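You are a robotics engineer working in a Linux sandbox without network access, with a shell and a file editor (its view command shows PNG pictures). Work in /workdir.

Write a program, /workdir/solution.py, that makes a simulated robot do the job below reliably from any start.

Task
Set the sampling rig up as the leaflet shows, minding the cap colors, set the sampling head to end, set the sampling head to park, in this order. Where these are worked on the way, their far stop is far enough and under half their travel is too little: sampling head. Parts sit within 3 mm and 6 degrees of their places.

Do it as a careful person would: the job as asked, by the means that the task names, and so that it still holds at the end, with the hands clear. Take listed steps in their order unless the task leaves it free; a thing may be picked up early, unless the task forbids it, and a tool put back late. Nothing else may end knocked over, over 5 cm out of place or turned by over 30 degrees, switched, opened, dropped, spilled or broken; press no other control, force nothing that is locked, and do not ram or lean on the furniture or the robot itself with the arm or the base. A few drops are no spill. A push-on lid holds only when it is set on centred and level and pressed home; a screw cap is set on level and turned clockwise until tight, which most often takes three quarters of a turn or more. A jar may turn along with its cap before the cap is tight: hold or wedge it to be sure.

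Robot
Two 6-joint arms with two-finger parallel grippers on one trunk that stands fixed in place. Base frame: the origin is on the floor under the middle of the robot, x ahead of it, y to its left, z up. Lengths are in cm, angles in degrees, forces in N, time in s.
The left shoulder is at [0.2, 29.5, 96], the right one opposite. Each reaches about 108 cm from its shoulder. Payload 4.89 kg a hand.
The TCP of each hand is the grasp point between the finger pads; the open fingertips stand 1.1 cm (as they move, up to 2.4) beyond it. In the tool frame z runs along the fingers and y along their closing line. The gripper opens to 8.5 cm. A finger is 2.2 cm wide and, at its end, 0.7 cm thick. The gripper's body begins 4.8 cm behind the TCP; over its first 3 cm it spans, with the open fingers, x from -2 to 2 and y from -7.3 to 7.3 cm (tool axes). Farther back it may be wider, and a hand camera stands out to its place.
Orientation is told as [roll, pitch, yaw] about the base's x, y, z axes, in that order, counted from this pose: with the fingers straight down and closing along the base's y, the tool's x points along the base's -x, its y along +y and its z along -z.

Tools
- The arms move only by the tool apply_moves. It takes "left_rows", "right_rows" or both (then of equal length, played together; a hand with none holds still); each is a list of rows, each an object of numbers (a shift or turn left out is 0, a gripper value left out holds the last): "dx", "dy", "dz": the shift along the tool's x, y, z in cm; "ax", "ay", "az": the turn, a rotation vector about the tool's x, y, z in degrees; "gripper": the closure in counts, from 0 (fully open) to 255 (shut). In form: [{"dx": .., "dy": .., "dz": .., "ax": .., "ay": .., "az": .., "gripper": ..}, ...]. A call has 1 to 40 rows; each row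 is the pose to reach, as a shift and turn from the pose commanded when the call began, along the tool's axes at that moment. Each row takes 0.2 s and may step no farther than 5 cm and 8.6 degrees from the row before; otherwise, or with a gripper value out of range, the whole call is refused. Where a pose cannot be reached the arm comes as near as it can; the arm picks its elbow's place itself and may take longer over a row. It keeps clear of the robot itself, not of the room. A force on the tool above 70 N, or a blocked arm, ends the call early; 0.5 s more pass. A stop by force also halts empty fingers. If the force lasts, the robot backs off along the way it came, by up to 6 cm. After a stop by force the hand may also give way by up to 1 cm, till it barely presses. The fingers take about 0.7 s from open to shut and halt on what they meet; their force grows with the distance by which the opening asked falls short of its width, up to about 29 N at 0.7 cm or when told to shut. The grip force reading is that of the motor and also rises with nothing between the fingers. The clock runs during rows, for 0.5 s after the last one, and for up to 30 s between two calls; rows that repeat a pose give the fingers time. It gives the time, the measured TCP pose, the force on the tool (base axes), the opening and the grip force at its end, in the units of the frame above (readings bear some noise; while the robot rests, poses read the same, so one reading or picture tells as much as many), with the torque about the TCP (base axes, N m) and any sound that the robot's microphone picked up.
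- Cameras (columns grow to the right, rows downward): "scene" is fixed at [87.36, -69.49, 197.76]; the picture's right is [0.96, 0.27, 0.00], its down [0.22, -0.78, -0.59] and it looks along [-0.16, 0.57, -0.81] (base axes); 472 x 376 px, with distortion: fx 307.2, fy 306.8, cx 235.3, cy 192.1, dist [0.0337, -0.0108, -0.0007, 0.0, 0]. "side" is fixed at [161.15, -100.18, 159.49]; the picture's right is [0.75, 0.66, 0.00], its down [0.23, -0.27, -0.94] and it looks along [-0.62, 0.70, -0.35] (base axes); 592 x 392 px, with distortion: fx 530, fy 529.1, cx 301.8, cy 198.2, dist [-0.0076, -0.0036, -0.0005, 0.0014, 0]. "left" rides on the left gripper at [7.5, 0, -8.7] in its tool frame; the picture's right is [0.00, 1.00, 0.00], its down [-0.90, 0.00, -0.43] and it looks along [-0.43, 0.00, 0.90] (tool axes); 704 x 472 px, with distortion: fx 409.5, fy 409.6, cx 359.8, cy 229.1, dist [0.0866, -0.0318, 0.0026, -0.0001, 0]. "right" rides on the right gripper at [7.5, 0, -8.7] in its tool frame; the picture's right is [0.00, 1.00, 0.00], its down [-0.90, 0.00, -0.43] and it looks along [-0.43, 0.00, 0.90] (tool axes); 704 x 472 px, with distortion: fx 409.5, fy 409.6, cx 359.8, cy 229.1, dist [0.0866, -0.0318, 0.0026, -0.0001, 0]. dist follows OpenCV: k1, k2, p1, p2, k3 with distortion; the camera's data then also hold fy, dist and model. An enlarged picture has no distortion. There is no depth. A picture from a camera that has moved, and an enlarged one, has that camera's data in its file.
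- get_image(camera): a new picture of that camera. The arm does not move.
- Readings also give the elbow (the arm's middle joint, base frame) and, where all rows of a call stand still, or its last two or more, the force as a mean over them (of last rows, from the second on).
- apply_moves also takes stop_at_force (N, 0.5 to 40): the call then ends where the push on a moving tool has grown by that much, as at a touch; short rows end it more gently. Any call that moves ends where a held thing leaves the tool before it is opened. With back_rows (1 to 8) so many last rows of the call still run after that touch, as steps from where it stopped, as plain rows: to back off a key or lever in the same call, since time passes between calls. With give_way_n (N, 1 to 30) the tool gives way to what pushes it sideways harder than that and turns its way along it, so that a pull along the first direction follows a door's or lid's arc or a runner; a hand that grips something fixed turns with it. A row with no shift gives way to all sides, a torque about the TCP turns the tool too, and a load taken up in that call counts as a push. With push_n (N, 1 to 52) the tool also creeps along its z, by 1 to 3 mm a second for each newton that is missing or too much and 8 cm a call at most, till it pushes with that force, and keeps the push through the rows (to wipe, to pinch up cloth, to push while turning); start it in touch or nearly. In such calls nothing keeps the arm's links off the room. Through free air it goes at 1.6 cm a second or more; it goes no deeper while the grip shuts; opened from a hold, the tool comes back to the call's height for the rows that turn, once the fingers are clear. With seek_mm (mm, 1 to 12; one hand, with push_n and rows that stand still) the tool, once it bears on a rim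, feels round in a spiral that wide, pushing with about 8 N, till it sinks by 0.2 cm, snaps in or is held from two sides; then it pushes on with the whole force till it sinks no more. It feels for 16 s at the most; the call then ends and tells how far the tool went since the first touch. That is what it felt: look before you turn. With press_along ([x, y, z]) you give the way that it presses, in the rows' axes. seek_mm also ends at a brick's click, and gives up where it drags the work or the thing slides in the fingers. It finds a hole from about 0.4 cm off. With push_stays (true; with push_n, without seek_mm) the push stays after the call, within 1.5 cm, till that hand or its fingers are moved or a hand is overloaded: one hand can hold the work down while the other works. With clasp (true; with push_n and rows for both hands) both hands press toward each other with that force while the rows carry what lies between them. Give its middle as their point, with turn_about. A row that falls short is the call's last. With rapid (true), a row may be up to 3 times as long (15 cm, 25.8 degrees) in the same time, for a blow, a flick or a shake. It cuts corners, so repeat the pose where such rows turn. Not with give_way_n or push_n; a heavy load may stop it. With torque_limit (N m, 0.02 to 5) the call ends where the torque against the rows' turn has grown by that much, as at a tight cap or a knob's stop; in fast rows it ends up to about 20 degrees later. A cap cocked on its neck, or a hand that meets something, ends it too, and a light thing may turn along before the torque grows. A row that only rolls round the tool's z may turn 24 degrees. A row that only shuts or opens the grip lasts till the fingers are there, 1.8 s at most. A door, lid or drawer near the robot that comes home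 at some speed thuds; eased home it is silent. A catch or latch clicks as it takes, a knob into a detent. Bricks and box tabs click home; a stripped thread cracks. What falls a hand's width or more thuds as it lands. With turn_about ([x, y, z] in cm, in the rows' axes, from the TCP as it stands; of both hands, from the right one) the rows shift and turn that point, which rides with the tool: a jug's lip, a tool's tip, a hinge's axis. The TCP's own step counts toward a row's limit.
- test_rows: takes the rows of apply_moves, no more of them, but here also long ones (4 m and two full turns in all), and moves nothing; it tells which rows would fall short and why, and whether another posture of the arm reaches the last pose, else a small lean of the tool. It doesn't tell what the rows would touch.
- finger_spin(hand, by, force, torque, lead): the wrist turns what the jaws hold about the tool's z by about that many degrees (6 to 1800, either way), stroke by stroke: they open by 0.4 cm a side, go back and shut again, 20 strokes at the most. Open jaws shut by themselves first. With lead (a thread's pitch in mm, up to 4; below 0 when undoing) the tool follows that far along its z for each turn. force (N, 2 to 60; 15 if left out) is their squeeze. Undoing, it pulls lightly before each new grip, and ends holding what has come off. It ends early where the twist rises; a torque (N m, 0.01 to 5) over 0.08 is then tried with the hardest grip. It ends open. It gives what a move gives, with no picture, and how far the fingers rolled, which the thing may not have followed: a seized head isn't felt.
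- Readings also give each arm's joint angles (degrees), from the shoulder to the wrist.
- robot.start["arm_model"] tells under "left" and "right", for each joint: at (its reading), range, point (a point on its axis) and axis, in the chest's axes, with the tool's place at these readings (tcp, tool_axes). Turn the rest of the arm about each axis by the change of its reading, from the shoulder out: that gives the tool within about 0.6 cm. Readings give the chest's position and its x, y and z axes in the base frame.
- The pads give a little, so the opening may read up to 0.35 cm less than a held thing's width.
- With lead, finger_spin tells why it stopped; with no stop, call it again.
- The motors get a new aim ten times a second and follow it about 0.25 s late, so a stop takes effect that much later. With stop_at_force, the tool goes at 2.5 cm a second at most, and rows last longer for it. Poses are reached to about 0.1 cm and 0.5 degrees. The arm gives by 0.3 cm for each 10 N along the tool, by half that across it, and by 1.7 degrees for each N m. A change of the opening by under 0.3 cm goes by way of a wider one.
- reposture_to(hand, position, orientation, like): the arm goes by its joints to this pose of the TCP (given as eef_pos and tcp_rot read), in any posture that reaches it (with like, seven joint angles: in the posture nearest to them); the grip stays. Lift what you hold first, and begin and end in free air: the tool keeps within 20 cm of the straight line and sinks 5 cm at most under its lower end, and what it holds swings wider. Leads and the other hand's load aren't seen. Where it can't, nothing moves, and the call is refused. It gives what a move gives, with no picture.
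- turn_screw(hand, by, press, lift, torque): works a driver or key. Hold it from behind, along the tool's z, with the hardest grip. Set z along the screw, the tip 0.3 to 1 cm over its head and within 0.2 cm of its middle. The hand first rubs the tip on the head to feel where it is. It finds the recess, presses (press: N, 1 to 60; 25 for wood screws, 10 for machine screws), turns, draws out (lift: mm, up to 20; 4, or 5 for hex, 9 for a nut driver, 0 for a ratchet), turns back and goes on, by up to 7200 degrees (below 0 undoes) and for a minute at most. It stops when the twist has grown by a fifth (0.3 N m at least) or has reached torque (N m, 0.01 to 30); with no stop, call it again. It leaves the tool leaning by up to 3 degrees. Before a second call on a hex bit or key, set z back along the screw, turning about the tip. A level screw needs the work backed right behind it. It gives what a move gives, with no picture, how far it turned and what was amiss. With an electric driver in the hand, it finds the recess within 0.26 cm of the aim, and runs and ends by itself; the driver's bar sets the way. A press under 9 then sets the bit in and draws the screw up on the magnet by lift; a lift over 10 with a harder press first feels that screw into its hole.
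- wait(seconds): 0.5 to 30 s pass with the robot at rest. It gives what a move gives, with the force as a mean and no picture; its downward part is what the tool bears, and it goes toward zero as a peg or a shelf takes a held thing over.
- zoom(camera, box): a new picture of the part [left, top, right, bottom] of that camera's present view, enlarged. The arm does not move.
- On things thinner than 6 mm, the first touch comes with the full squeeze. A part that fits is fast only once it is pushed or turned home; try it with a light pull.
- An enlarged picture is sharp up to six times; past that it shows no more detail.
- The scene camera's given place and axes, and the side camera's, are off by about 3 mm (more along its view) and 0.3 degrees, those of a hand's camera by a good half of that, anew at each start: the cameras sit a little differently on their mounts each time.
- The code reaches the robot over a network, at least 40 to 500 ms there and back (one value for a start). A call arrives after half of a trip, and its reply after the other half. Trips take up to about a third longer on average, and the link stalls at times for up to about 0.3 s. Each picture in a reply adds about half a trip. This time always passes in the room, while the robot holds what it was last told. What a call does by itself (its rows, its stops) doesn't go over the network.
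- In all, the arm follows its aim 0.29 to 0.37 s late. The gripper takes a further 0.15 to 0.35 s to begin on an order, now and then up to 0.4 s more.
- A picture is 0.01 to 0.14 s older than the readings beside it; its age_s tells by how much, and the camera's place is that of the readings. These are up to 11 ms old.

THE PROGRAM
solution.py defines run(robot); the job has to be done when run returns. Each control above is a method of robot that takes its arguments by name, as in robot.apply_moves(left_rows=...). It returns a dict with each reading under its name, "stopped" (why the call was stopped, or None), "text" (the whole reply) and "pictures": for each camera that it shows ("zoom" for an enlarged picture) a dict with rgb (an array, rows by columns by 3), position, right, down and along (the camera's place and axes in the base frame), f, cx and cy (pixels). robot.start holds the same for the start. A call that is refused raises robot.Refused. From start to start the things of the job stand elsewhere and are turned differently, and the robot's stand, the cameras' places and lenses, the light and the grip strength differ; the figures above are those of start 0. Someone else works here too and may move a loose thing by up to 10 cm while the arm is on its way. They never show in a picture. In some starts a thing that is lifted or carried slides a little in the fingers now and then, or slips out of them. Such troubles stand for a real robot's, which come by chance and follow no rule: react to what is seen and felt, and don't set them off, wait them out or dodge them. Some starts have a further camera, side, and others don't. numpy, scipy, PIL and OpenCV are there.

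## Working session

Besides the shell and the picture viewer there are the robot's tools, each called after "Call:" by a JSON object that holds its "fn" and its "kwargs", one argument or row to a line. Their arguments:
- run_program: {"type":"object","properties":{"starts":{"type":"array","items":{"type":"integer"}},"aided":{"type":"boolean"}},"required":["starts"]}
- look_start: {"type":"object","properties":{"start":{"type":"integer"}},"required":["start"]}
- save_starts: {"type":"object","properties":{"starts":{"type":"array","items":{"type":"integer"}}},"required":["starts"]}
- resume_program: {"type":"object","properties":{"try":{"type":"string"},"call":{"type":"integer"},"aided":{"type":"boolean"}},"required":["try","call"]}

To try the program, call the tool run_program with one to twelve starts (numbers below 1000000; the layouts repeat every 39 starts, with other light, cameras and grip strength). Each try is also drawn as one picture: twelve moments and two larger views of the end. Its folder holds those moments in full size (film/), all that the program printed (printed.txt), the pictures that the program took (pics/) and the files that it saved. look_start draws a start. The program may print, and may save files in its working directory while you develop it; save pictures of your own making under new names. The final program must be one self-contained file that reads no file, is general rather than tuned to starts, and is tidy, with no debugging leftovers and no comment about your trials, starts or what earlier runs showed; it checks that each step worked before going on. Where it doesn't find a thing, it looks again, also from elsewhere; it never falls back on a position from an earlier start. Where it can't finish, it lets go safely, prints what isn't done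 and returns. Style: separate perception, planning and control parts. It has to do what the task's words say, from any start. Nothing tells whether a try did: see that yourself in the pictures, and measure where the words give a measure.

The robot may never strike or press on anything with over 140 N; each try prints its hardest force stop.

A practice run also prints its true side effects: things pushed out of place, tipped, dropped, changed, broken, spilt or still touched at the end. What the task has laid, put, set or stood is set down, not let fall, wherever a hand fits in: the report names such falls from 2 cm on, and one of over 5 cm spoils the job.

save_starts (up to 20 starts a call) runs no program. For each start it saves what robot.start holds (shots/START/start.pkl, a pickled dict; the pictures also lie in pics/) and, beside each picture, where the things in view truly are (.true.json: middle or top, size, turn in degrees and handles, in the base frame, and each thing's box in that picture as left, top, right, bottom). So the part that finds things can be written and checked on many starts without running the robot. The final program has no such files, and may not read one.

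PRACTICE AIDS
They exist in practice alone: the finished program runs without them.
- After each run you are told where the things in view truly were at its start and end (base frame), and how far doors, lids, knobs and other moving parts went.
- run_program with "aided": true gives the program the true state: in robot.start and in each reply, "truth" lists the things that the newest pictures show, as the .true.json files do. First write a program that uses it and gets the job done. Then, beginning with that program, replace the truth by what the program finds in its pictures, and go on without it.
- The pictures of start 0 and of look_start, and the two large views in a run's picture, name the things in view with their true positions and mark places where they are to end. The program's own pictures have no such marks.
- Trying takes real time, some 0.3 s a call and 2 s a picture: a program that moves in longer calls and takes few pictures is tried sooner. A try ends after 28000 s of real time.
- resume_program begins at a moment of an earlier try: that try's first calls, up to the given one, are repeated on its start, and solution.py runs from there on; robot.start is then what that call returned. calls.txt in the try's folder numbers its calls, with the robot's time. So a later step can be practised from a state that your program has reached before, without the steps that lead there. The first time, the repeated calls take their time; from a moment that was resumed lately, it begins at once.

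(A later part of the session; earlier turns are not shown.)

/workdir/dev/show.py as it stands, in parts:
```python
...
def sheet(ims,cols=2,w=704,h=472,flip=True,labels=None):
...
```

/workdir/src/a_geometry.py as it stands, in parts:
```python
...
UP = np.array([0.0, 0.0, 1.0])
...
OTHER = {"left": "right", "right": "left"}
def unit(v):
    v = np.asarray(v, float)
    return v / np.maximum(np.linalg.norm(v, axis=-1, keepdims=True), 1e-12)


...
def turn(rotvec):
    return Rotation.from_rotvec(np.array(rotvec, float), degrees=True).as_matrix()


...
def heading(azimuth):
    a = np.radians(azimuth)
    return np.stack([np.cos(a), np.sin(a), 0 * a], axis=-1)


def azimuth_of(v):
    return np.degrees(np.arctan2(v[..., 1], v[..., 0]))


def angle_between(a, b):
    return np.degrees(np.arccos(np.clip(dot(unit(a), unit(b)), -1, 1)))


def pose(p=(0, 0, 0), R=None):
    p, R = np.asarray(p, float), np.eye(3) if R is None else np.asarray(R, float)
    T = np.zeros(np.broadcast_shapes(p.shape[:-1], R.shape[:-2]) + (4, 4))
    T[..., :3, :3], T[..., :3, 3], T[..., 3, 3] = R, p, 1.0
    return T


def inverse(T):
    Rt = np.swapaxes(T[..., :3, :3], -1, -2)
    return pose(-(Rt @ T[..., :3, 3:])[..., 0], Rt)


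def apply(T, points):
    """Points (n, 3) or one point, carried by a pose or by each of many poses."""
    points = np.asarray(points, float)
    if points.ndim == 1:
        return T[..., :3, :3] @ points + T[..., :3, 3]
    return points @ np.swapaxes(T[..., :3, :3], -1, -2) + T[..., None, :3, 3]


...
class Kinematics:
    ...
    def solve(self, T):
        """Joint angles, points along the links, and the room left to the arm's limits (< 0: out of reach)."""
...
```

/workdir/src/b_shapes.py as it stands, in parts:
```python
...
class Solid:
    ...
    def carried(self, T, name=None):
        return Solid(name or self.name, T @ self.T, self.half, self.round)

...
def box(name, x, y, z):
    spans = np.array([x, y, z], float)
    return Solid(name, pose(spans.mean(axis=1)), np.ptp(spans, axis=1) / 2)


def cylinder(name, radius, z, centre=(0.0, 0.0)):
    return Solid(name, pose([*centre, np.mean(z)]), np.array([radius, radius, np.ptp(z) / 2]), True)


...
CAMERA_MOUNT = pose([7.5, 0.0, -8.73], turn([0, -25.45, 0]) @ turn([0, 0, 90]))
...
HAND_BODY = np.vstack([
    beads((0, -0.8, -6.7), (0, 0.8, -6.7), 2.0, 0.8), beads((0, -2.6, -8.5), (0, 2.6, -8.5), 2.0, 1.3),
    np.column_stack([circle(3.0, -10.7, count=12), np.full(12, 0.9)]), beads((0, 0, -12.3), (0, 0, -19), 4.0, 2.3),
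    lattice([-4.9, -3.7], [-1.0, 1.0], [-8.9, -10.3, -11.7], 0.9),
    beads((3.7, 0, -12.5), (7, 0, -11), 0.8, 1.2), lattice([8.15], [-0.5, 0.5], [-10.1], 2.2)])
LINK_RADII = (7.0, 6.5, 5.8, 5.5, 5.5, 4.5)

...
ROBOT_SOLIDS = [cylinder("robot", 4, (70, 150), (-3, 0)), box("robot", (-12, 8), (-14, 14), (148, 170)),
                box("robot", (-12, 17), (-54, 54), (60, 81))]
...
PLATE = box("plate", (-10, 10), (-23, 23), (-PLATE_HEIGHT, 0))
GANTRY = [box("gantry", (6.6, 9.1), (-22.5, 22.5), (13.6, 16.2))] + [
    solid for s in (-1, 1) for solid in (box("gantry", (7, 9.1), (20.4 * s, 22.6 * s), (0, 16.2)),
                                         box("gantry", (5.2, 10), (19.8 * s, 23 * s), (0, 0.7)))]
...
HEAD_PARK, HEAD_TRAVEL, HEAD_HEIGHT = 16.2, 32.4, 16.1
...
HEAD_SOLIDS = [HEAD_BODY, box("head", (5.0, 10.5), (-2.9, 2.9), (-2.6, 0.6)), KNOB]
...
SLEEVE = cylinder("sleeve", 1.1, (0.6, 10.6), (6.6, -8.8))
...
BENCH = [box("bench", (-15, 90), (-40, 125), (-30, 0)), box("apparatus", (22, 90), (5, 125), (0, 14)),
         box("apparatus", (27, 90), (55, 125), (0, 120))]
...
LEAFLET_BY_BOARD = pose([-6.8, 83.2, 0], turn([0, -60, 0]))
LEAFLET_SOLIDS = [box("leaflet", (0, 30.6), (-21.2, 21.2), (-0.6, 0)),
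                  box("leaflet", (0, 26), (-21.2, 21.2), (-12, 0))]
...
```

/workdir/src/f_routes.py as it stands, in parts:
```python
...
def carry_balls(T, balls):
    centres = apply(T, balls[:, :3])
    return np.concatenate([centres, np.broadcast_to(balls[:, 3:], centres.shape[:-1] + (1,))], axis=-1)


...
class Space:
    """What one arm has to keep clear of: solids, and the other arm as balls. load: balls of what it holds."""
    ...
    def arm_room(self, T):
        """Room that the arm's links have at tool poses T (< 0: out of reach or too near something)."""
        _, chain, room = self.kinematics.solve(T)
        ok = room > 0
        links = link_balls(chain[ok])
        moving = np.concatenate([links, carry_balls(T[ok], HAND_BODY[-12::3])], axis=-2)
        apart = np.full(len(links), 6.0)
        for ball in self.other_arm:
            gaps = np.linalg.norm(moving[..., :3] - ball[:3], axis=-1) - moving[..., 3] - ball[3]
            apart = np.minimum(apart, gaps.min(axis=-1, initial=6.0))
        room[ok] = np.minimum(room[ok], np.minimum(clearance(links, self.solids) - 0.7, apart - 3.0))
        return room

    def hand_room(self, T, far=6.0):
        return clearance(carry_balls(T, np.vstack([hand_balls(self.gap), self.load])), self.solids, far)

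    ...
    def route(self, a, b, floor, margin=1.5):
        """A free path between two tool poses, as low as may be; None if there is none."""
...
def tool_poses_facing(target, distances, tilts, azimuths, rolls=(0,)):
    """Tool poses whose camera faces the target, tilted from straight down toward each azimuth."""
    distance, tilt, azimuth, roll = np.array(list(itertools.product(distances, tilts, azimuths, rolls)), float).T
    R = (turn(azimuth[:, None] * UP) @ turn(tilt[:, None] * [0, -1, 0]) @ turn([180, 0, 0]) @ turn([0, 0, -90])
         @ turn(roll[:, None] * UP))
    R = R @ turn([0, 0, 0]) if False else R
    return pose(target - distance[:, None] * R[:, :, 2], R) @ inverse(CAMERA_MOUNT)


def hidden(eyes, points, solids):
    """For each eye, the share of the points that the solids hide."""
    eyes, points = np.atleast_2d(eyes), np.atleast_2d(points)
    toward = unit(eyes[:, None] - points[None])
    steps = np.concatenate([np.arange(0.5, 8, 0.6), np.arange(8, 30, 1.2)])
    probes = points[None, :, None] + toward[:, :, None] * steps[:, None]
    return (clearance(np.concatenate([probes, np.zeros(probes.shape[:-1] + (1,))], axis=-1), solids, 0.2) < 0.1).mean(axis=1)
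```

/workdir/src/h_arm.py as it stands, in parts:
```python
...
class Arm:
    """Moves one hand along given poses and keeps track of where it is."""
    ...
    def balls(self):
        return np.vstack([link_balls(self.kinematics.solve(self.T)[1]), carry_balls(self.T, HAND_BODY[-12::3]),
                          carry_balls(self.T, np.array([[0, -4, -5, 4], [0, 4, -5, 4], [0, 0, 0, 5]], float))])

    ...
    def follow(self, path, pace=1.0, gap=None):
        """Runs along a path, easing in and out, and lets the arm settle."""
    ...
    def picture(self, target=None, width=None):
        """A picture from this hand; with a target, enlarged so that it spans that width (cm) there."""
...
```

View /workdir/start0/pics/000_right.png

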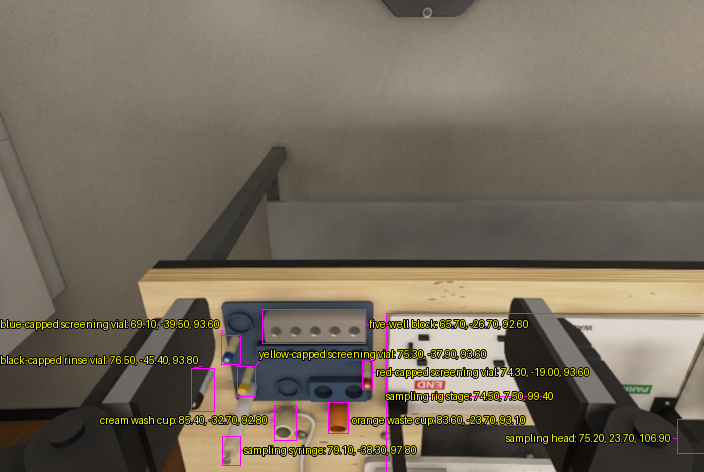

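```bash
cd /workdir; cat dev/ov.py dev/show.py dev/lib0.py dev/rect.py; ls runs/005_start0 runs/005_start0/pics; cat shots/7/pics/000_right.true.json | head -c 2500; ls shots/7/pics
```

```text
import json,glob,pickle,numpy as np,cv2
def truth(i):
    d={}
    for c in ['scene','side','left','right']:
        try: t=json.load(open(f'/workdir/shots/{i}/pics/000_{c}.true.json'))
        except: continue
        for x in t['things']: d[(x['name'],tuple(x['centre']))]=x
    return list(d.values())
if __name__=='__main__':
  for i in range(39):
    T=truth(i); s=pickle.load(open(f'shots/{i}/start.pkl','rb'))
    st=[x for x in T if 'stage' in x['name']][0]
    print(i,list(s['pictures']),st['centre'],st['yaw'],len(T),s['left_eef_pos'],s['right_eef_pos'],s['chest position'],[ (x['name'][:9],x['tilt']) for x in T if x.get('tilt',0)>0], [x['now'] for x in T if 'now' in x])
import pickle,sys,cv2,numpy as np
def sheet(ims,cols=2,w=704,h=472,flip=True,labels=None):
    out=[]
    for k,im in enumerate(ims):
        im=im[::-1,::-1] if flip else im
        s=min(w/im.shape[1],h/im.shape[0]); im=cv2.resize(np.ascontiguousarray(im),None,fx=s,fy=s,interpolation=cv2.INTER_AREA if s<1 else cv2.INTER_CUBIC)
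        c=np.zeros((h,w,3),np.uint8); c[:im.shape[0],:im.shape[1]]=im[:h,:w]
        if labels: cv2.putText(c,str(labels[k]),(4,16),0,.55,(0,255,255),2 if w>400 else 1)
        out.append(c)
    while len(out)%cols: out.append(np.zeros((h,w,3),np.uint8))
    return np.vstack([np.hstack(out[i:i+cols]) for i in range(0,len(out),cols)])
if __name__=='__main__':
    L=pickle.load(open(sys.argv[1],'rb'))
    idx=[int(a) for a in sys.argv[2:]] or range(len(L))
    print([(i,l['tag']) for i,l in enumerate(L)])
    cv2.imwrite('/workdir/v/a.png',sheet([L[i]['pic']['rgb'][:,:,::-1] for i in idx],labels=[L[i]['tag'] for i in idx]))
import numpy as np, cv2, pickle, time
from scipy.spatial.transform import Rotation as Rot
R0=np.diag([-1.,1,-1])
def ori(roll=0,pitch=0,yaw=0):
    return Rot.from_euler('xyz',[roll,pitch,yaw],degrees=True).as_matrix()@R0
class Arm:
    def __init__(s,robot,side):
        s.r=robot; s.side=side; s.last=robot.start
        s.p=np.array(robot.start[side+'_eef_pos'],float); s.R=ori(*robot.start[side+'_tcp_rot'])
    def rows(s,p,R,step=4.,astep=8.,grip=None):
        d=s.R.T@(np.array(p,float)-s.p); rv=Rot.from_matrix(s.R.T@R).as_rotvec(degrees=True)
        n=max(1,int(np.ceil(max(np.linalg.norm(d)/step,np.linalg.norm(rv)/astep))))
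        out=[]
        for i in range(1,n+1):
            k=i/n; r=dict(zip(['dx','dy','dz','ax','ay','az'],[float(v) for v in np.r_[d*k,rv*k]]))
            if grip is not None: r['gripper']=grip
            out.append(r)
        return out
    def go(s,p,R=None,step=4.,grip=None,**kw):
        if R is None: R=s.R
        rep=s.r.apply_moves(**{s.side+'_rows':s.rows(p,R,step,grip=grip)},**kw)
        s.p=np.array(p,float); s.R=R; s.last=rep
        print(s.side,'->',np.round(p,2),rep[s.side+'_eef_pos'],rep[s.side+'_tcp_rot'],rep['stopped'],list(rep.get('pictures',{})))
        return rep
def cam_pose(target,dist,tilt,yaw):
    """tool pose so that the camera looks at target; tilt from straight down"""
    R=ori(0,-(tilt-25.45),yaw)
    along=R@np.array([-.4297,0,.903])
    c=np.array(target,float)-along*dist
    return c-R@np.array([7.5,0,-8.7]),R
def proj(pic,P):
    d=np.array(P,float)-pic['position']; x=d@pic['right']/(d@pic['along']); y=d@pic['down']/(d@pic['along'])
    return np.array([pic['f']*x+pic['cx'],pic['f']*y+pic['cy']])
LOG=[]
def shot(robot,cam,tag,box=None):
    rep=robot.get_image(camera=cam) if box is None else robot.zoom(camera=cam,box=[float(b) for b in box])
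    pic=list(rep['pictures'].values())[0]
    LOG.append(dict(tag=tag,pic=pic,truth=rep.get('truth')))
    return pic
def zoom_at(robot,cam,tag,pic,P,w):
    u=proj(pic,P); H,W=pic['rgb'].shape[:2]; h=w*H/W
    l=np.clip(u[0]-w/2,0,W-w); t=np.clip(u[1]-h/2,0,H-h)
    return shot(robot,cam,tag,[l,t,l+w,t+h])
def save():
    pickle.dump(LOG,open('log.pkl','wb'))
import pickle,numpy as np,cv2
def proj(pic,P):
    d=np.asarray(P,float)-pic['position']; z=d@pic['along']; x=d@pic['right']/z; y=d@pic['down']/z
    if 'dist' in pic:
        k1,k2,p1,p2,k3=pic['dist']; r=x*x+y*y; g=1+k1*r+k2*r*r+k3*r**3
        x,y=x*g+2*p1*x*y+p2*(r+2*x*x),y*g+p1*(r+2*y*y)+2*p2*x*y
    return np.stack([pic['f']*x+pic['cx'],pic.get('fy',pic['f'])*y+pic['cy']],-1)
def rect(pic,o,u,v,ur,vr,S=30,gamma=1,grid=1):
    a=np.arange(ur[0],ur[1],1/S); b=np.arange(vr[0],vr[1],1/S)
    P=np.array(o,float)+a[None,:,None]*np.array(u)+b[:,None,None]*np.array(v)
    m=proj(pic,P).astype('f4'); im=cv2.remap(pic['rgb'][:,:,::-1].copy(),m[...,0],m[...,1],cv2.INTER_CUBIC)
    im=(255*(im/255.)**gamma).astype('u1'); g=im.copy()
    for k in np.arange(np.ceil(ur[0]),ur[1],grid):
        x=int(round((k-ur[0])*S)); cv2.line(g,(x,0),(x,9999),(0,255,0) if k%5 else (0,0,255)); cv2.putText(im,'%g'%k,(x+2,12),0,.4,(255,0,255)); cv2.putText(g,'%g'%k,(x+2,12),0,.4,(255,0,255))
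    for k in np.arange(np.ceil(vr[0]),vr[1],grid):
        y=int(round((k-vr[0])*S)); cv2.line(g,(0,y),(9999,y),(0,255,0) if k%5 else (0,0,255)); cv2.putText(im,'%g'%k,(2,y-2),0,.4,(255,0,255)); cv2.putText(g,'%g'%k,(2,y-2),0,.4,(255,0,255))
    return cv2.addWeighted(im,.7,g,.3,0)
def stack(rows):
    R=[]
    for r in rows:
        h=max(i.shape[0] for i in r); R.append(np.hstack([cv2.copyMakeBorder(i,0,h-i.shape[0],0,4,0) for i in r]))
    w=max(i.shape[1] for i in R); return np.vstack([cv2.copyMakeBorder(i,0,4,0,w-i.shape[1],0) for i in R])
runs/005_start0:
calls.txt
film
film.png
log.pkl
pics
printed.txt
solution.py

runs/005_start0/pics:
000_left.json
000_left.png
000_right.json
000_right.png
000_scene.json
000_scene.png
000_side.json
000_side.png
005_right.json
005_right.png
010_right.json
010_right.png
015_right.json
015_right.png
020_right.json
020_right.png
032_left.json
032_left.png
033_zoom.json
033_zoom.png
035_left.json
035_left.png
036_zoom.json
036_zoom.png
040_left.json
040_left.png
041_zoom.json
041_zoom.png
073_right.json
073_right.png
075_right.json
075_right.png
078_left.json
078_left.png
079_zoom.json
079_zoom.png
{"time_s": 0.0, "things": [{"name": "sampling rig stage", "centre": [73.0, 12.7, 99.4], "size": [46.0, 20.0, 17.5], "yaw": -90.0, "tilt": 0, "foot_top_z": [90.7, 108.2], "box": [381, 275, 694, 468]}, {"name": "five-well block", "centre": [65.7, -21.7, 92.6], "size": [15.0, 4.0, 2.6], "yaw": -90.0, "tilt": 0, "foot_top_z": [91.3, 93.9], "box": [260, 279, 359, 310]}, {"name": "green-capped screening vial", "centre": [69.1, -42.4, 93.0], "size": [1.5, 1.5, 4.7], "yaw": -114.0, "tilt": 0, "foot_top_z": [90.7, 95.4]}, {"name": "white-capped screening vial", "centre": [83.5, -37.5, 93.0], "size": [1.5, 1.5, 4.7], "yaw": 70.0, "tilt": 0, "foot_top_z":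 [90.7, 95.4], "box": [215, 371, 231, 398]}, {"name": "yellow-capped screening vial", "centre": [74.3, -26.0, 93.6], "size": [1.5, 1.5, 4.7], "yaw": -90.0, "tilt": 0, "foot_top_z": [91.3, 96.0], "box": [279, 330, 294, 357]}, {"name": "red-capped screening vial", "centre": [85.1, -15.1, 91.4], "size": [1.5, 1.5, 4.7], "yaw": 89.0, "tilt": 90, "foot_top_z": [90.4, 92.4], "box": [350, 370, 358, 395]}, {"name": "blue-capped screening vial", "centre": [71.5, -11.0, 92.6], "size": [1.5, 1.5, 4.7], "yaw": -155.0, "tilt": 63, "foot_top_z": [90.6, 94.6], "box": [365, 317, 394, 333]}, {"name": "black-capped rinse vial", "centre": [83.9, -23.1, 93.8], "size": [2.8, 2.8, 6.2], "yaw": -2.0, "tilt": 0, "foot_top_z": [90.7, 96.9], "box": [296, 370, 315, 409]}, {"name": "black-capped rinse vial", "centre": [79.1, -21.1, 94.4], "size": [2.8, 2.8, 6.2], "yaw": -90.0, "tilt": 0, "foot_top_z": [91.3, 97.5], "box": [307, 354, 327, 390]}, {"name": "cream wash cup", "centre": [81.0, -43.4, 92.8], "size": [3.2, 3.2, 4.2], "yaw": 138.0, "tilt": 0, "foot_top_z": [90.7, 94.9]}, {"name": "orange waste cup", "centre": [84.4, -30.1, 92.8], "size": [3.2, 3.2, 4.2], "yaw": 26.0, "tilt": 0, "foot_top_z": [90.7, 94.9], "box": [256, 371, 279, 403]}, {"name": "sampling syringe", "centre": [79.1, -33.3, 97.8], "size": [2.2, 2.2, 12.7], "yaw": -90.0, "tilt": 0, "foot_top_z": [91.5, 104.2], "box": [220, 398, 239, 424]}, {"name": "sampling head", "centre": [73.7, 28.9, 106.9], "handles": [[81.0, 28.9, 110.8]], "moves": "slides", "axis": [0.0, -1.0, 0.0], "now": 0.0, "shut_open": [0.0, 32.4], "box": [647, 366, 732, 445]}]}000_left.json
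000_left.png
000_left.true.json
000_right.json
000_right.png
000_right.true.json
000_scene.json
000_scene.png
000_scene.true.json
000_side.json
000_side.png
000_side.true.json
```

```bash
cd /workdir; python3 dev/show.py runs/005_start0/log.pkl 0 1 2 3 4 5; cp v/a.png v/b.png; python3 dev/show.py runs/006_start17/log.pkl 0 1 2 3 4 5
```

```text
[(0, 't'), (1, 't'), (2, 't'), (3, 't'), (4, 'side'), (5, 'sidez'), (6, 'front_open'), (7, 'front_openz'), (8, 'front_part'), (9, 'front_partz'), (10, 'held'), (11, 'held2'), (12, 'syr'), (13, 'syrz')]
[(0, 'leaf1'), (1, 'leaf2'), (2, 'head1'), (3, 'head1z'), (4, 'head2'), (5, 'head2z'), (6, 'head3'), (7, 'head3z'), (8, 'stage'), (9, 'stagez'), (10, 'stage'), (11, 'stagez'), (12, 'stage'), (13, 'stagez'), (14, 'stage'), (15, 'stagez'), (16, 'stage'), (17, 'stagez'), (18, 'stage'), (19, 'stagez'), (20, 'stage'), (21, 'stagez'), (22, 'stage'), (23, 'small'), (24, 'small'), (25, 'small'), (26, 'small'), (27, 'small'), (28, 'small'), (29, 'small'), (30, 'small')]
```

View /workdir/v/b.png

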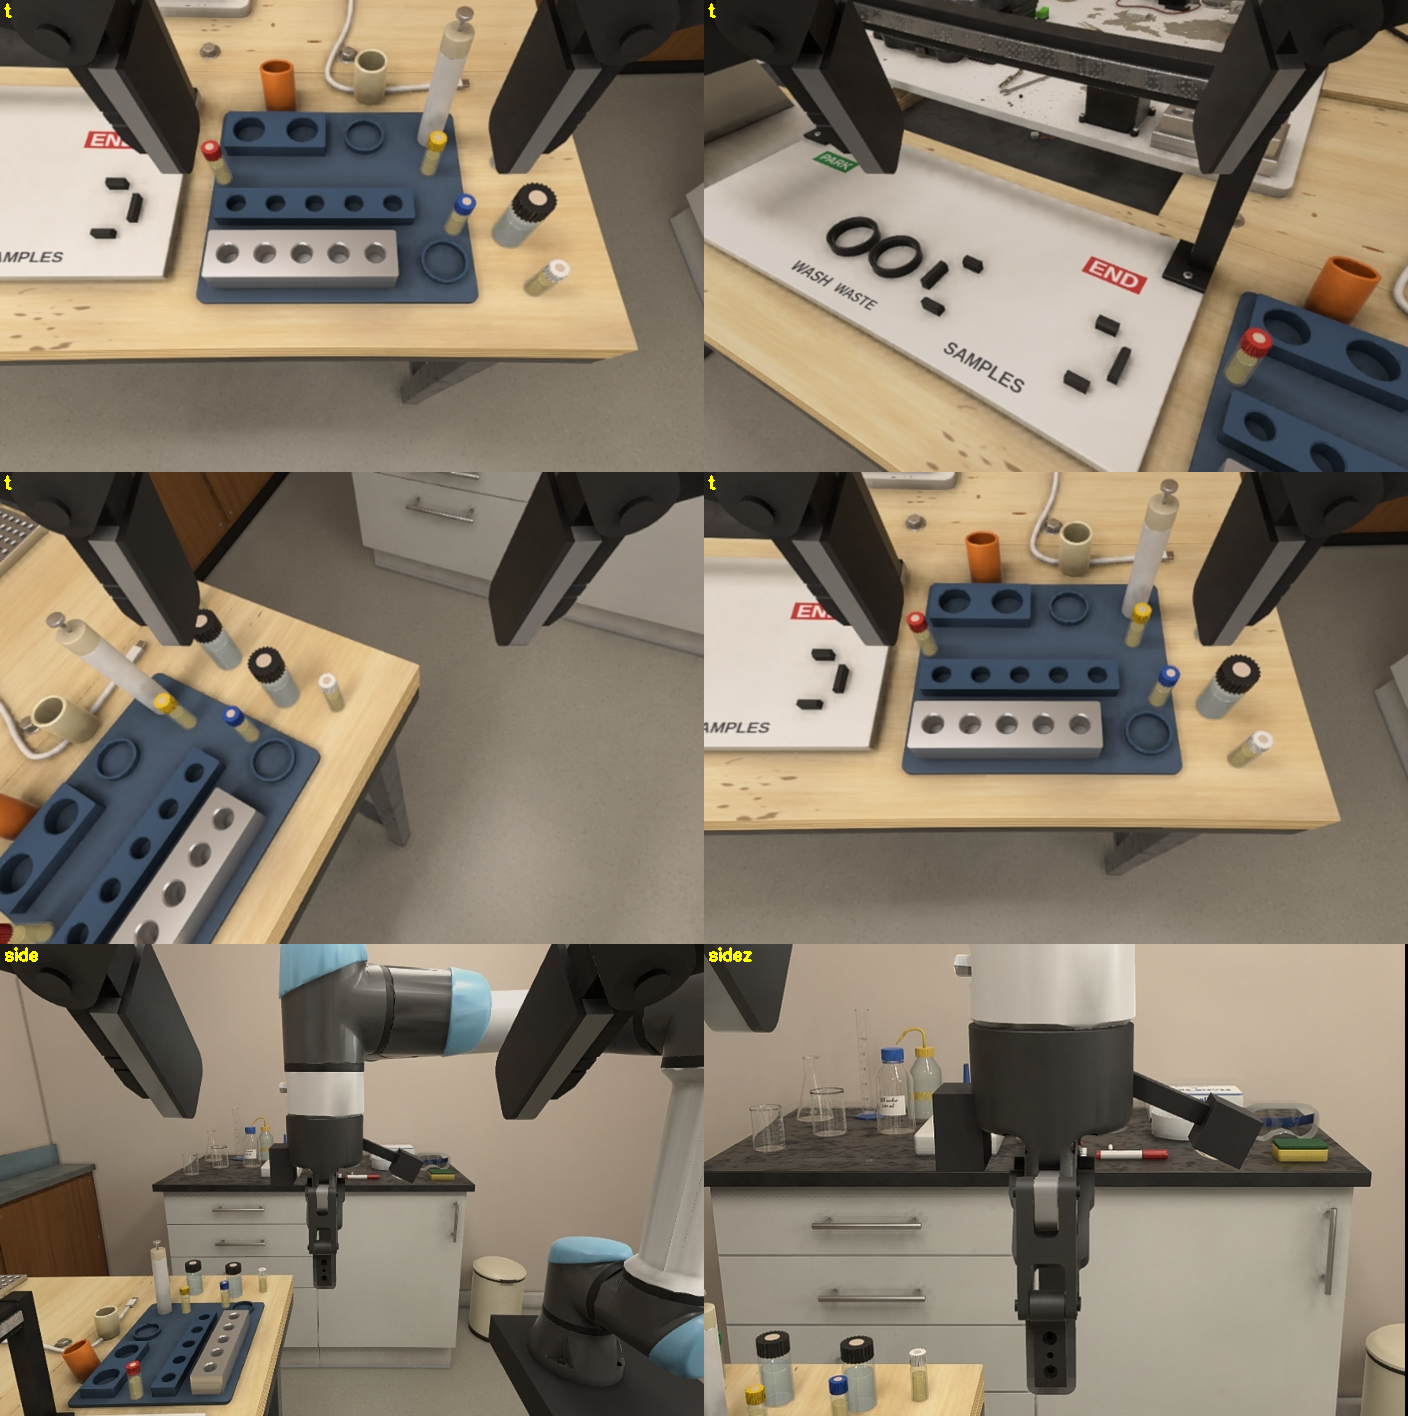

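View /workdir/v/a.png

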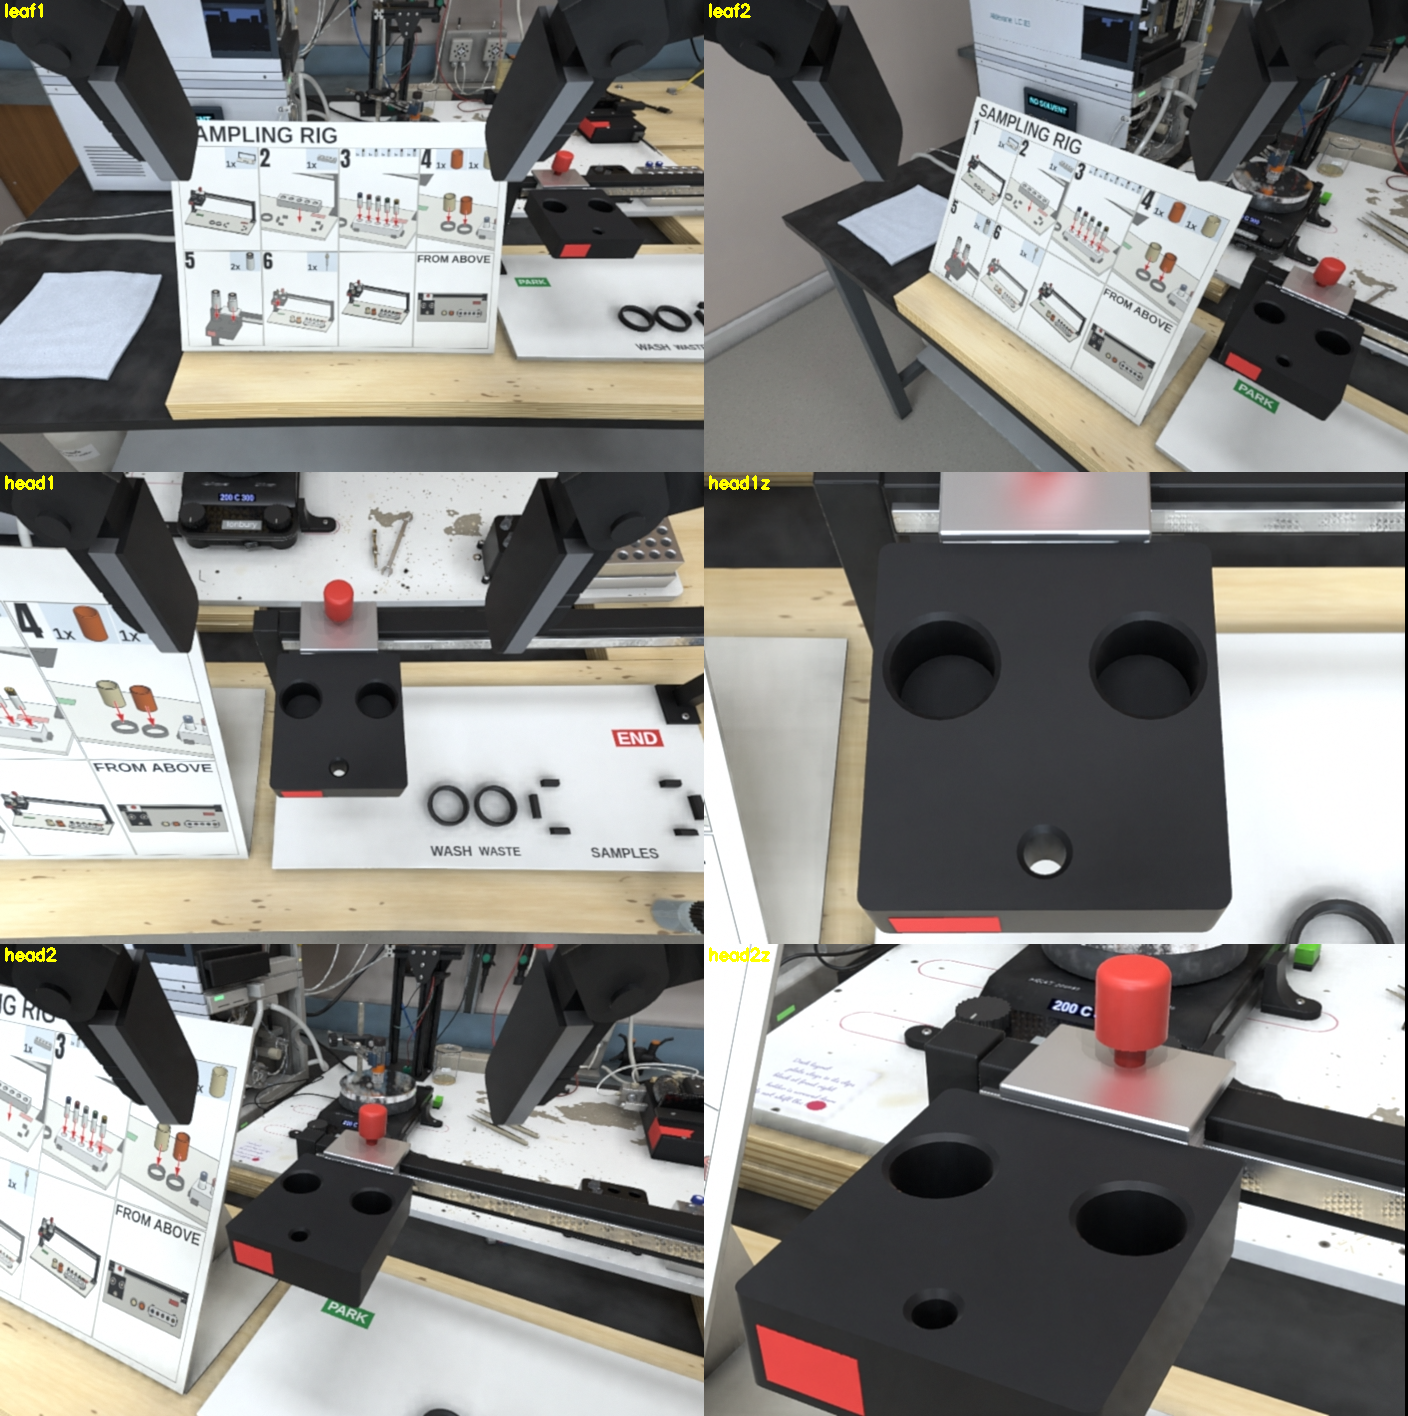

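```bash
cd /workdir; df -h . | tail -1
python3 - <<'E'
import re
p='src/f_routes.py'; s=open(p).read()
s=s.replace("    R = R @ turn([0, 0, 0]) if False else R\n","").replace("HAND_BODY[-12::3]","ROUGH_HAND")
open(p,'w').write(s)
p='src/h_arm.py'; s=open(p).read()
s=s.replace("""carry_balls(self.T, HAND_BODY[-12::3]),
                          carry_balls(self.T, np.array([[0, -4, -5, 4], [0, 4, -5, 4], [0, 0, 0, 5]], float))])""","carry_balls(self.T, ROUGH_HAND)])")
open(p,'w').write(s)
p='src/b_shapes.py'; s=open(p).read()
s=s.replace("LINK_RADII =","ROUGH_HAND = np.array([[0, -4, -4, 4], [0, 4, -4, 4], [0, 0, 1, 4.5], [0, 0, -11, 5.5], [8, 0, -10, 3]], float)\nLINK_RADII =")
open(p,'w').write(s)
E
cat > dev/build.py <<'E'
import sys,glob,os
def build(files,out='/workdir/solution.py'):
    parts=[]
    for f in files:
        lines=[l for l in open(f).read().split('\n') if '# build: drop' not in l]
        parts.append('\n'.join(lines).strip('\n'))
    open(out,'w').write('\n\n\n'.join(parts)+'\n')
if __name__=='__main__':
    extra=sys.argv[1:]
    build(sorted(glob.glob('/workdir/src/[a-z]_*.py'))+extra)
E
cat > dev/collect.py <<'E'
from h_arm import *  # build: drop
import pickle, time, traceback


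def truth_world(things):
    by = {}
    for t in things:
        by.setdefault(t["name"], []).append(t)
    st, sy, hd = by["sampling rig stage"][0], by["sampling syringe"][0], by["sampling head"][0]
    stage = pose([*st["centre"][:2], 92.0], turn([0, 0, st["yaw"] + 90]))
    R = turn([0, 0, sy["yaw"] + 90])
    board = pose(np.array([*sy["centre"][:2], 90.7]) + R @ [-6.6, 8.8, 0], R)
    head = stage @ pose([0, HEAD_PARK, HEAD_HEIGHT])
    solids = list(ROBOT_SOLIDS) + [s.carried(stage) for s in [PLATE] + GANTRY] + [s.carried(head) for s in HEAD_SOLIDS]
    solids += [s.carried(board) for s in BENCH + [SLEEVE, cylinder("syr", 1.2, (0, 14), (6.6, -8.8)), box("parts", (-15, 20), (-26, 14), (0, 7))]]
    solids += [s.carried(board @ LEAFLET_BY_BOARD) for s in LEAFLET_SOLIDS]
    return stage, board, head, solids


def run(robot):
    log, known = [], {}
    rng = np.random.default_rng(int(abs(robot.start["right_eef_pos"][0] * 1000 + robot.start["left_wrist_force"][0] * 10 + robot.start["pictures"]["scene"]["f"] * 100)))
    arms = {s: Arm(robot, s) for s in ("left", "right")}
    homes = {s: a.T for s, a in arms.items()}

    class Spy:
        def __getattr__(self, name):
            def call(**kw):
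                r = getattr(robot, name)(**kw)
                if name in ("zoom", "get_image"):
                    Spy.last = r
                    for t in r.get("truth", []):
                        if "rinse" not in t["name"]:
                            known[t["name"]] = t
                return r
            return call if name != "start" else robot.start
    for a in arms.values():
        a.robot = Spy()
    for t in robot.start["truth"]:
        known[t["name"]] = t

    def shot(arm, tag, target=None, width=None):
        arm.picture(target, width)
        pic = dict(list(Spy.last["pictures"].values())[0])
        pic["png"] = cv2.imencode(".png", pic.pop("rgb"))[1]
        log.append(dict(tag=tag, side=arm.side, pic=pic, truth=Spy.last["truth"], gap=arm.gap, tool=arm.T))
        return Spy.last["truth"]

    def space(arm, solids):
        return Space(arm.kinematics, solids, arms[OTHER[arm.side]].balls(), arm.gap)

    def go(arm, T, solids):
        path = space(arm, solids).route(arm.aim, T, 92.0, 2.5)
        if path is None:
            return False
        arm.follow(path)
        q = arm.kinematics.solve(arm.T)[0]
        if np.abs(q - arm.joints).max() > 5:
            print("POSTURE", arm.side, q.round(), arm.joints.round())
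        return True

    def visit(arm, solids, tag, target, distances, tilts, rolls=(-25, 0, 25), occluders=()):
        for _ in range(6):
            d, t = rng.uniform(*distances), rng.uniform(*tilts)
            C = tool_poses_facing(target, [d], [t], np.arange(0, 360, 15) + rng.uniform(0, 15), rolls)
            sp = space(arm, solids)
            C = C[sp.arm_room(C) > 0.5]
            C = C[sp.hand_room(C) > 3]
            if len(C) and occluders:
                C = C[hidden((C @ CAMERA_MOUNT)[:, :3, 3], target, occluders) < 0.5]
            if not len(C):
                continue
            cost = np.abs(arm.kinematics.solve(C)[0] - arm.joints).max(axis=1) + rng.uniform(0, 120, len(C))
            for T in C[np.argsort(cost)[:3]]:
                if go(arm, T, solids):
                    return shot(arm, tag)
        print("no view", tag, arm.side)

    try:
        things = []
        for side, arm in arms.items():
            for az in ((-30, 5) if side == "right" else (5, 45)):
                eye = (homes[side] @ CAMERA_MOUNT)[:3, 3] + [8, 0, 0]
                target = heading(az) * 72 + [0, 0, 91]
                d = target - eye
                T = tool_poses_facing(target, [np.linalg.norm(d)], [angle_between(d, -UP)], [azimuth_of(d)])[0]
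                if go(arm, T, ROBOT_SOLIDS):
                    things += shot(arm, "overview")
                else:
                    print("no overview", side, az)
            go(arm, homes[side], ROBOT_SOLIDS)
        stage, board, head, solids = truth_world(list(known.values()))
        tall = [s for s in solids if s.name in ("gantry", "head", "leaflet")]
        parts = {(t["name"], tuple(t["centre"])): t for t in things + robot.start["truth"] if any(w in t["name"] for w in ("vial", "cup", "block", "syringe"))}
        for side, arm in arms.items():
            out = unit((homes[side][:3, 3] - arm.kinematics.base) * [1, 1, 0])
            rest = pose(arm.kinematics.base * [1, 1, 0] + 40 * heading(45 if side == "left" else -45) + 134 * UP, homes[side][:3, :3])
            homes[side] = rest
            go(arm, rest, solids)
        near = "left" if board[1, 3] > 10 else "right"
        for side, arm in arms.items():
            for k, (dist, tilt) in enumerate((((34, 42), (0, 25)), ((22, 28), (0, 20)), ((24, 32), (35, 55)), ((24, 32), (35, 55)))):
                visit(arm, solids, "stage", apply(stage, [-3, rng.uniform(-10, -2), 0]), dist, tilt, occluders=tall)
            if side == "left":
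                for tilt in ((0, 15), (30, 45)):
                    if visit(arm, solids, "head", apply(head, [0, 0, 1]), (20, 28), tilt, occluders=[s for s in tall if s.name == "leaflet"]) is not None:
                        pass
                leaf = board @ LEAFLET_BY_BOARD
                target = apply(leaf, [19, 4, 0])
                C = tool_poses_facing(target, [30, 36, 44, 52], [60, 50, 40], azimuth_of(leaf[:3, 0]) + np.array([0, 15, -15, 30, -30, 45]))
                sp = space(arm, solids)
                ok = (sp.arm_room(C) > 0.5) & (sp.hand_room(C) > 3)
                d = (C @ CAMERA_MOUNT)[:, :3, 3] - target
                cost = np.linalg.norm(d, axis=1) + 0.5 * angle_between(d, leaf[:3, 2])
                for T in C[ok][np.argsort(cost[ok])[:5]]:
                    if go(arm, T, solids):
                        shot(arm, "leaflet")
                        shot(arm, "leaflet zoom", target, 18)
                        break
                else:
                    print("no leaflet view")
            if side == near:
                for y in (-12, 8, 24):
                    seen = visit(arm, solids, "survey", apply(board, [1, y, 0]), (36, 44), (5, 30), occluders=tall)
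                    parts.update({(t["name"], tuple(t["centre"])): t for t in seen or [] if any(w in t["name"] for w in ("vial", "cup", "block", "syringe"))})
                todo = list(parts.values())
                todo += [t for t in todo if t["tilt"] > 3]
                todo = [todo[i] for i in rng.permutation(len(todo))][:16]
                todo.sort(key=lambda t: apply(inverse(board), t["centre"])[1])
                for t in todo:
                    target = np.array(t["centre"]) + rng.normal(0, 1, 3) + (4 * UP if "syringe" in t["name"] else 0)
                    if visit(arm, solids, "part", target, (17, 34), (0, 62), occluders=tall) is not None and rng.random() < 0.6:
                        shot(arm, "part zoom", target, rng.uniform(18, 28))
            go(arm, homes[side], solids)
    except Exception:
        traceback.print_exc()
    pickle.dump(log, open("log.pkl", "wb"))
    print(len(log), "pictures", round(time.process_time()), "s cpu")
E
python3 dev/build.py dev/collect.py; python3 -c "import solution"
```

```text
/dev/vda        252G  1.8G   80G   3% /
```

Call:
{"fn": "run_program", "kwargs": {
  "starts": [46,43],
  "aided": true
}}

```text
start 46: the program ran to its end; ended at 131 s after 80 calls; force stops 0; side effects: none; picture: runs/007_start46/film.png
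truly, at the start (base frame, cm): sampling rig stage middle [73.0, 12.7, 99.4], turned -90.0 degrees; five-well block middle [65.7, -21.7, 92.6], turned -90.0 degrees; green-capped screening vial middle [69.1, -42.3, 93.0], turned -114.0 degrees; white-capped screening vial middle [83.5, -37.5, 93.0], turned 70.0 degrees; yellow-capped screening vial middle [74.3, -26.0, 93.6], turned -90.0 degrees; red-capped screening vial middle [85.1, -15.1, 91.4], turned 89.0 degrees; blue-capped screening vial middle [71.5, -11.0, 92.6], turned -155.0 degrees; black-capped rinse vial middle [83.9, -23.1, 93.8], turned -2.0 degrees; black-capped rinse vial middle [79.1, -21.1, 94.4], turned -90.0 degrees; cream wash cup middle [81.0, -43.4, 92.8], turned 138.0 degrees; orange waste cup middle [84.4, -30.1, 92.8], turned 26.0 degrees; sampling syringe middle [79.1, -33.3, 97.8], turned -90.0 degrees; sampling head middle [73.7, 28.9, 106.9], slid to 0.0 (shut 0.0, open 32.4)
truly, at the end (base frame, cm): sampling rig stage middle [73.0, 12.7, 99.4], turned -90.0 degrees; five-well block middle [65.7, -21.7, 92.6], turned -90.0 degrees; green-capped screening vial middle [69.1, -42.3, 93.0], turned -114.0 degrees; white-capped screening vial middle [83.5, -37.5, 93.0], turned 70.0 degrees; yellow-capped screening vial middle [74.3, -26.0, 93.6], turned -90.0 degrees; red-capped screening vial middle [85.1, -15.1, 91.4], turned 89.0 degrees; blue-capped screening vial middle [71.5, -11.0, 92.6], turned -155.0 degrees; black-capped rinse vial middle [83.9, -23.1, 93.8], turned -2.0 degrees; black-capped rinse vial middle [79.1, -21.1, 94.4], turned -90.0 degrees; cream wash cup middle [81.0, -43.4, 92.8], turned 138.0 degrees; orange waste cup middle [84.4, -30.1, 92.8], turned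 26.0 degrees; sampling syringe middle [79.1, -33.3, 97.8], turned -90.0 degrees; sampling head middle [73.7, 28.9, 106.9], slid to 0.0 (shut 0.0, open 32.4)
truly, parts that move: sampling head slides from 0 (shut) to 324 (open) mm: 0 at the start, 0 to 0 on the way, 0 at the end; hotplate power switch turns from -12 (shut) to 12 (open) degrees: 12 at the start, 12 to 12 on the way, 12 at the end
no view part right
no view part right
41 pictures 6 s cpu

start 43: the program ran to its end; ended at 61 s after 11 calls; force stops 0; side effects: none; picture: runs/007_start43/film.png
truly, at the start (base frame, cm): sampling rig stage middle [43.8, 61.5, 99.4], turned -45.0 degrees; five-well block middle [61.8, 31.1, 92.6], turned -45.0 degrees; green-capped screening vial middle [79.7, 25.0, 91.4], turned -130.0 degrees; white-capped screening vial middle [78.6, 15.9, 93.0], turned 130.0 degrees; yellow-capped screening vial middle [73.5, 26.2, 93.6], turned 72.0 degrees; red-capped screening vial middle [75.1, 18.2, 93.0], turned 74.0 degrees; blue-capped screening vial middle [39.7, 46.9, 93.0], turned -86.0 degrees; black-capped rinse vial middle [72.8, 49.3, 92.1], turned -42.0 degrees; black-capped rinse vial middle [79.4, 41.5, 93.8], turned -55.0 degrees; cream wash cup middle [72.6, 32.5, 93.4], turned 134.0 degrees; orange waste cup middle [84.5, 27.4, 92.8], turned -40.0 degrees; sampling syringe middle [79.5, 32.4, 97.8], turned -45.0 degrees; sampling head middle [32.9, 73.5, 106.9], slid to 0.0 (shut 0.0, open 32.4)
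truly, at the end (base frame, cm): sampling rig stage middle [43.8, 61.5, 99.4], turned -45.0 degrees; five-well block middle [61.8, 31.1, 92.6], turned -45.0 degrees; green-capped screening vial middle [79.7, 25.0, 91.4], turned -130.0 degrees; white-capped screening vial middle [78.6, 15.9, 93.0], turned 130.0 degrees; yellow-capped screening vial middle [73.5, 26.2, 93.6], turned 72.0 degrees; red-capped screening vial middle [75.1, 18.2, 93.0], turned 74.0 degrees; blue-capped screening vial middle [39.7, 46.9, 93.0], turned -86.0 degrees; black-capped rinse vial middle [72.8, 49.3, 92.1], turned -42.0 degrees; black-capped rinse vial middle [79.4, 41.5, 93.8], turned -55.0 degrees; cream wash cup middle [72.6, 32.5, 93.4], turned 134.0 degrees; orange waste cup middle [84.5, 27.4, 92.8], turned -40.0 degrees; sampling syringe middle [79.5, 32.4, 97.8], turned -45.0 degrees; sampling head middle [32.9, 73.5, 106.9], slid to 0.0 (shut 0.0, open 32.4)
truly, parts that move: sampling head slides from 0 (shut) to 324 (open) mm: 0 at the start, 0 to 0 on the way, 0 at the end
no overview left 5
no overview left 45
no view stage left
no view stage left
no view stage left
no view stage left
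no view head left
no view head left
no leaflet view
no view survey left
no view survey left
no view survey left
no view part left
no view part left
no view part left
no view part left
no view part left
no view part left
no view part left
no view part left
no view part left
no view part left
no view part left
no view part left
no view part left
no view stage right
no view stage right
4 pictures 33 s cpu
```

```bash
cd /workdir; cat > dev/data.py <<'E'
import sys,pickle,cv2,numpy as np,glob
sys.path.insert(0,'/workdir/src'); sys.path.insert(0,'/workdir/dev')
def load(path):
    L=pickle.load(open(path if path.endswith('.pkl') else path+'/log.pkl','rb'))
    for l in L:
        if 'pic' in l and 'png' in l['pic']: l['pic']['rgb']=cv2.imdecode(l['pic'].pop('png'),1)
    return L
def start(i): return pickle.load(open(f'/workdir/shots/{i%39}/start.pkl','rb'))
if __name__=='__main__':
    from show import sheet
    L=[l for l in load(sys.argv[1]) if 'pic' in l]; idx=[int(a) for a in sys.argv[3:]] or range(len(L)); cols=int(sys.argv[2])
    w=1800//cols
    cv2.imwrite('/workdir/v/a.png',sheet([L[i]['pic']['rgb'][:,:,::-1] for i in idx],cols,w,w*472//704,labels=[f"{i} {L[i]['tag']}" for i in idx]))
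E
python3 dev/data.py runs/007_start46 6; python3 - <<'E'
import sys; sys.path.insert(0,'dev')
from data import *
from h_arm import *
for i in (4,19,0,14):
    s=start(i)
    print(i,s['left_eef_pos'],s['left_tcp_rot'],s['left_joint angles'],s['right_eef_pos'],s['right_tcp_rot'],s['right_joint angles'])
    class R: start=s
    for side in ('left','right'):
        a=Arm(R,side); print(a.kinematics.base,a.kinematics.solve(a.T)[0].round(1),a.kinematics.solve(a.T)[2])
E
```

```text
4 [31.02, 35.87, 133.89] [0.0, 0.0, 0.0] [-17.5, -26.4, 0.0, 78.6, 52.2, 90.0, -17.5] [38.39, 5.63, 133.87] [0.0, 0.0, 0.0] [42.3, 18.4, 0.0, 37.9, 56.3, 90.0, 42.3]
[ 5.9932 42.0024 96.    ] [-17.5 -26.5  78.6  52.2  90.  -17.6] 1.7671699648991357
[  6.0268 -41.9976  96.    ] [42.3 18.3 38.  56.3 90.  42.3] 3.7384370865226115
19 [26.47, 39.31, 133.88] [0.0, 0.0, 0.0] [-33.0, -33.1, 0.0, 80.6, 47.5, 90.0, -32.9] [38.77, 1.32, 133.89] [0.1, -0.1, 0.1] [38.6, 12.6, 0.0, 45.7, 58.4, 90.0, 38.6]
[ 5.9732 41.9824 95.99  ] [-32.9 -33.   80.6  47.5  90.  -33. ] -3.3297186279431585
[  6.0068 -42.0176  95.99  ] [38.6 12.5 45.8 58.4 90.  38.5] 5.717000606811854
0 [36.54, 13.08, 133.89] [0.0, 0.0, 0.0] [24.9, -5.4, 0.0, 65.1, 59.7, 90.0, 24.8] [33.28, -19.96, 133.86] [0.0, 0.0, 0.0] [16.5, -14.6, 0.0, 72.3, 57.7, 90.0, 16.5]
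[ 6.0184 42.0188 96.02  ] [24.9 -5.4 65.1 59.7 90.  24.9] 12.120438803944825
[  6.0016 -41.9812  96.02  ] [ 16.4 -14.7  72.4  57.7  90.   16.4] 11.057728905335551
14 [38.7, 2.98, 134.0] [0.0, 0.0, -0.1] [34.8, 7.3, 0.0, 51.9, 59.3, 90.0, 34.8] [32.08, -21.82, 138.02] [0.0, 0.0, 0.0] [13.8, -13.8, 0.0, 64.2, 50.5, 90.0, 13.8]
[ 6.0184 41.9988 96.    ] [34.8  7.3 51.9 59.2 90.  34.7] 7.531450852729196
[  6.0016 -42.0012  96.    ] [ 13.8 -13.8  64.2  50.5  90.   13.8] 8.975199468691613
```

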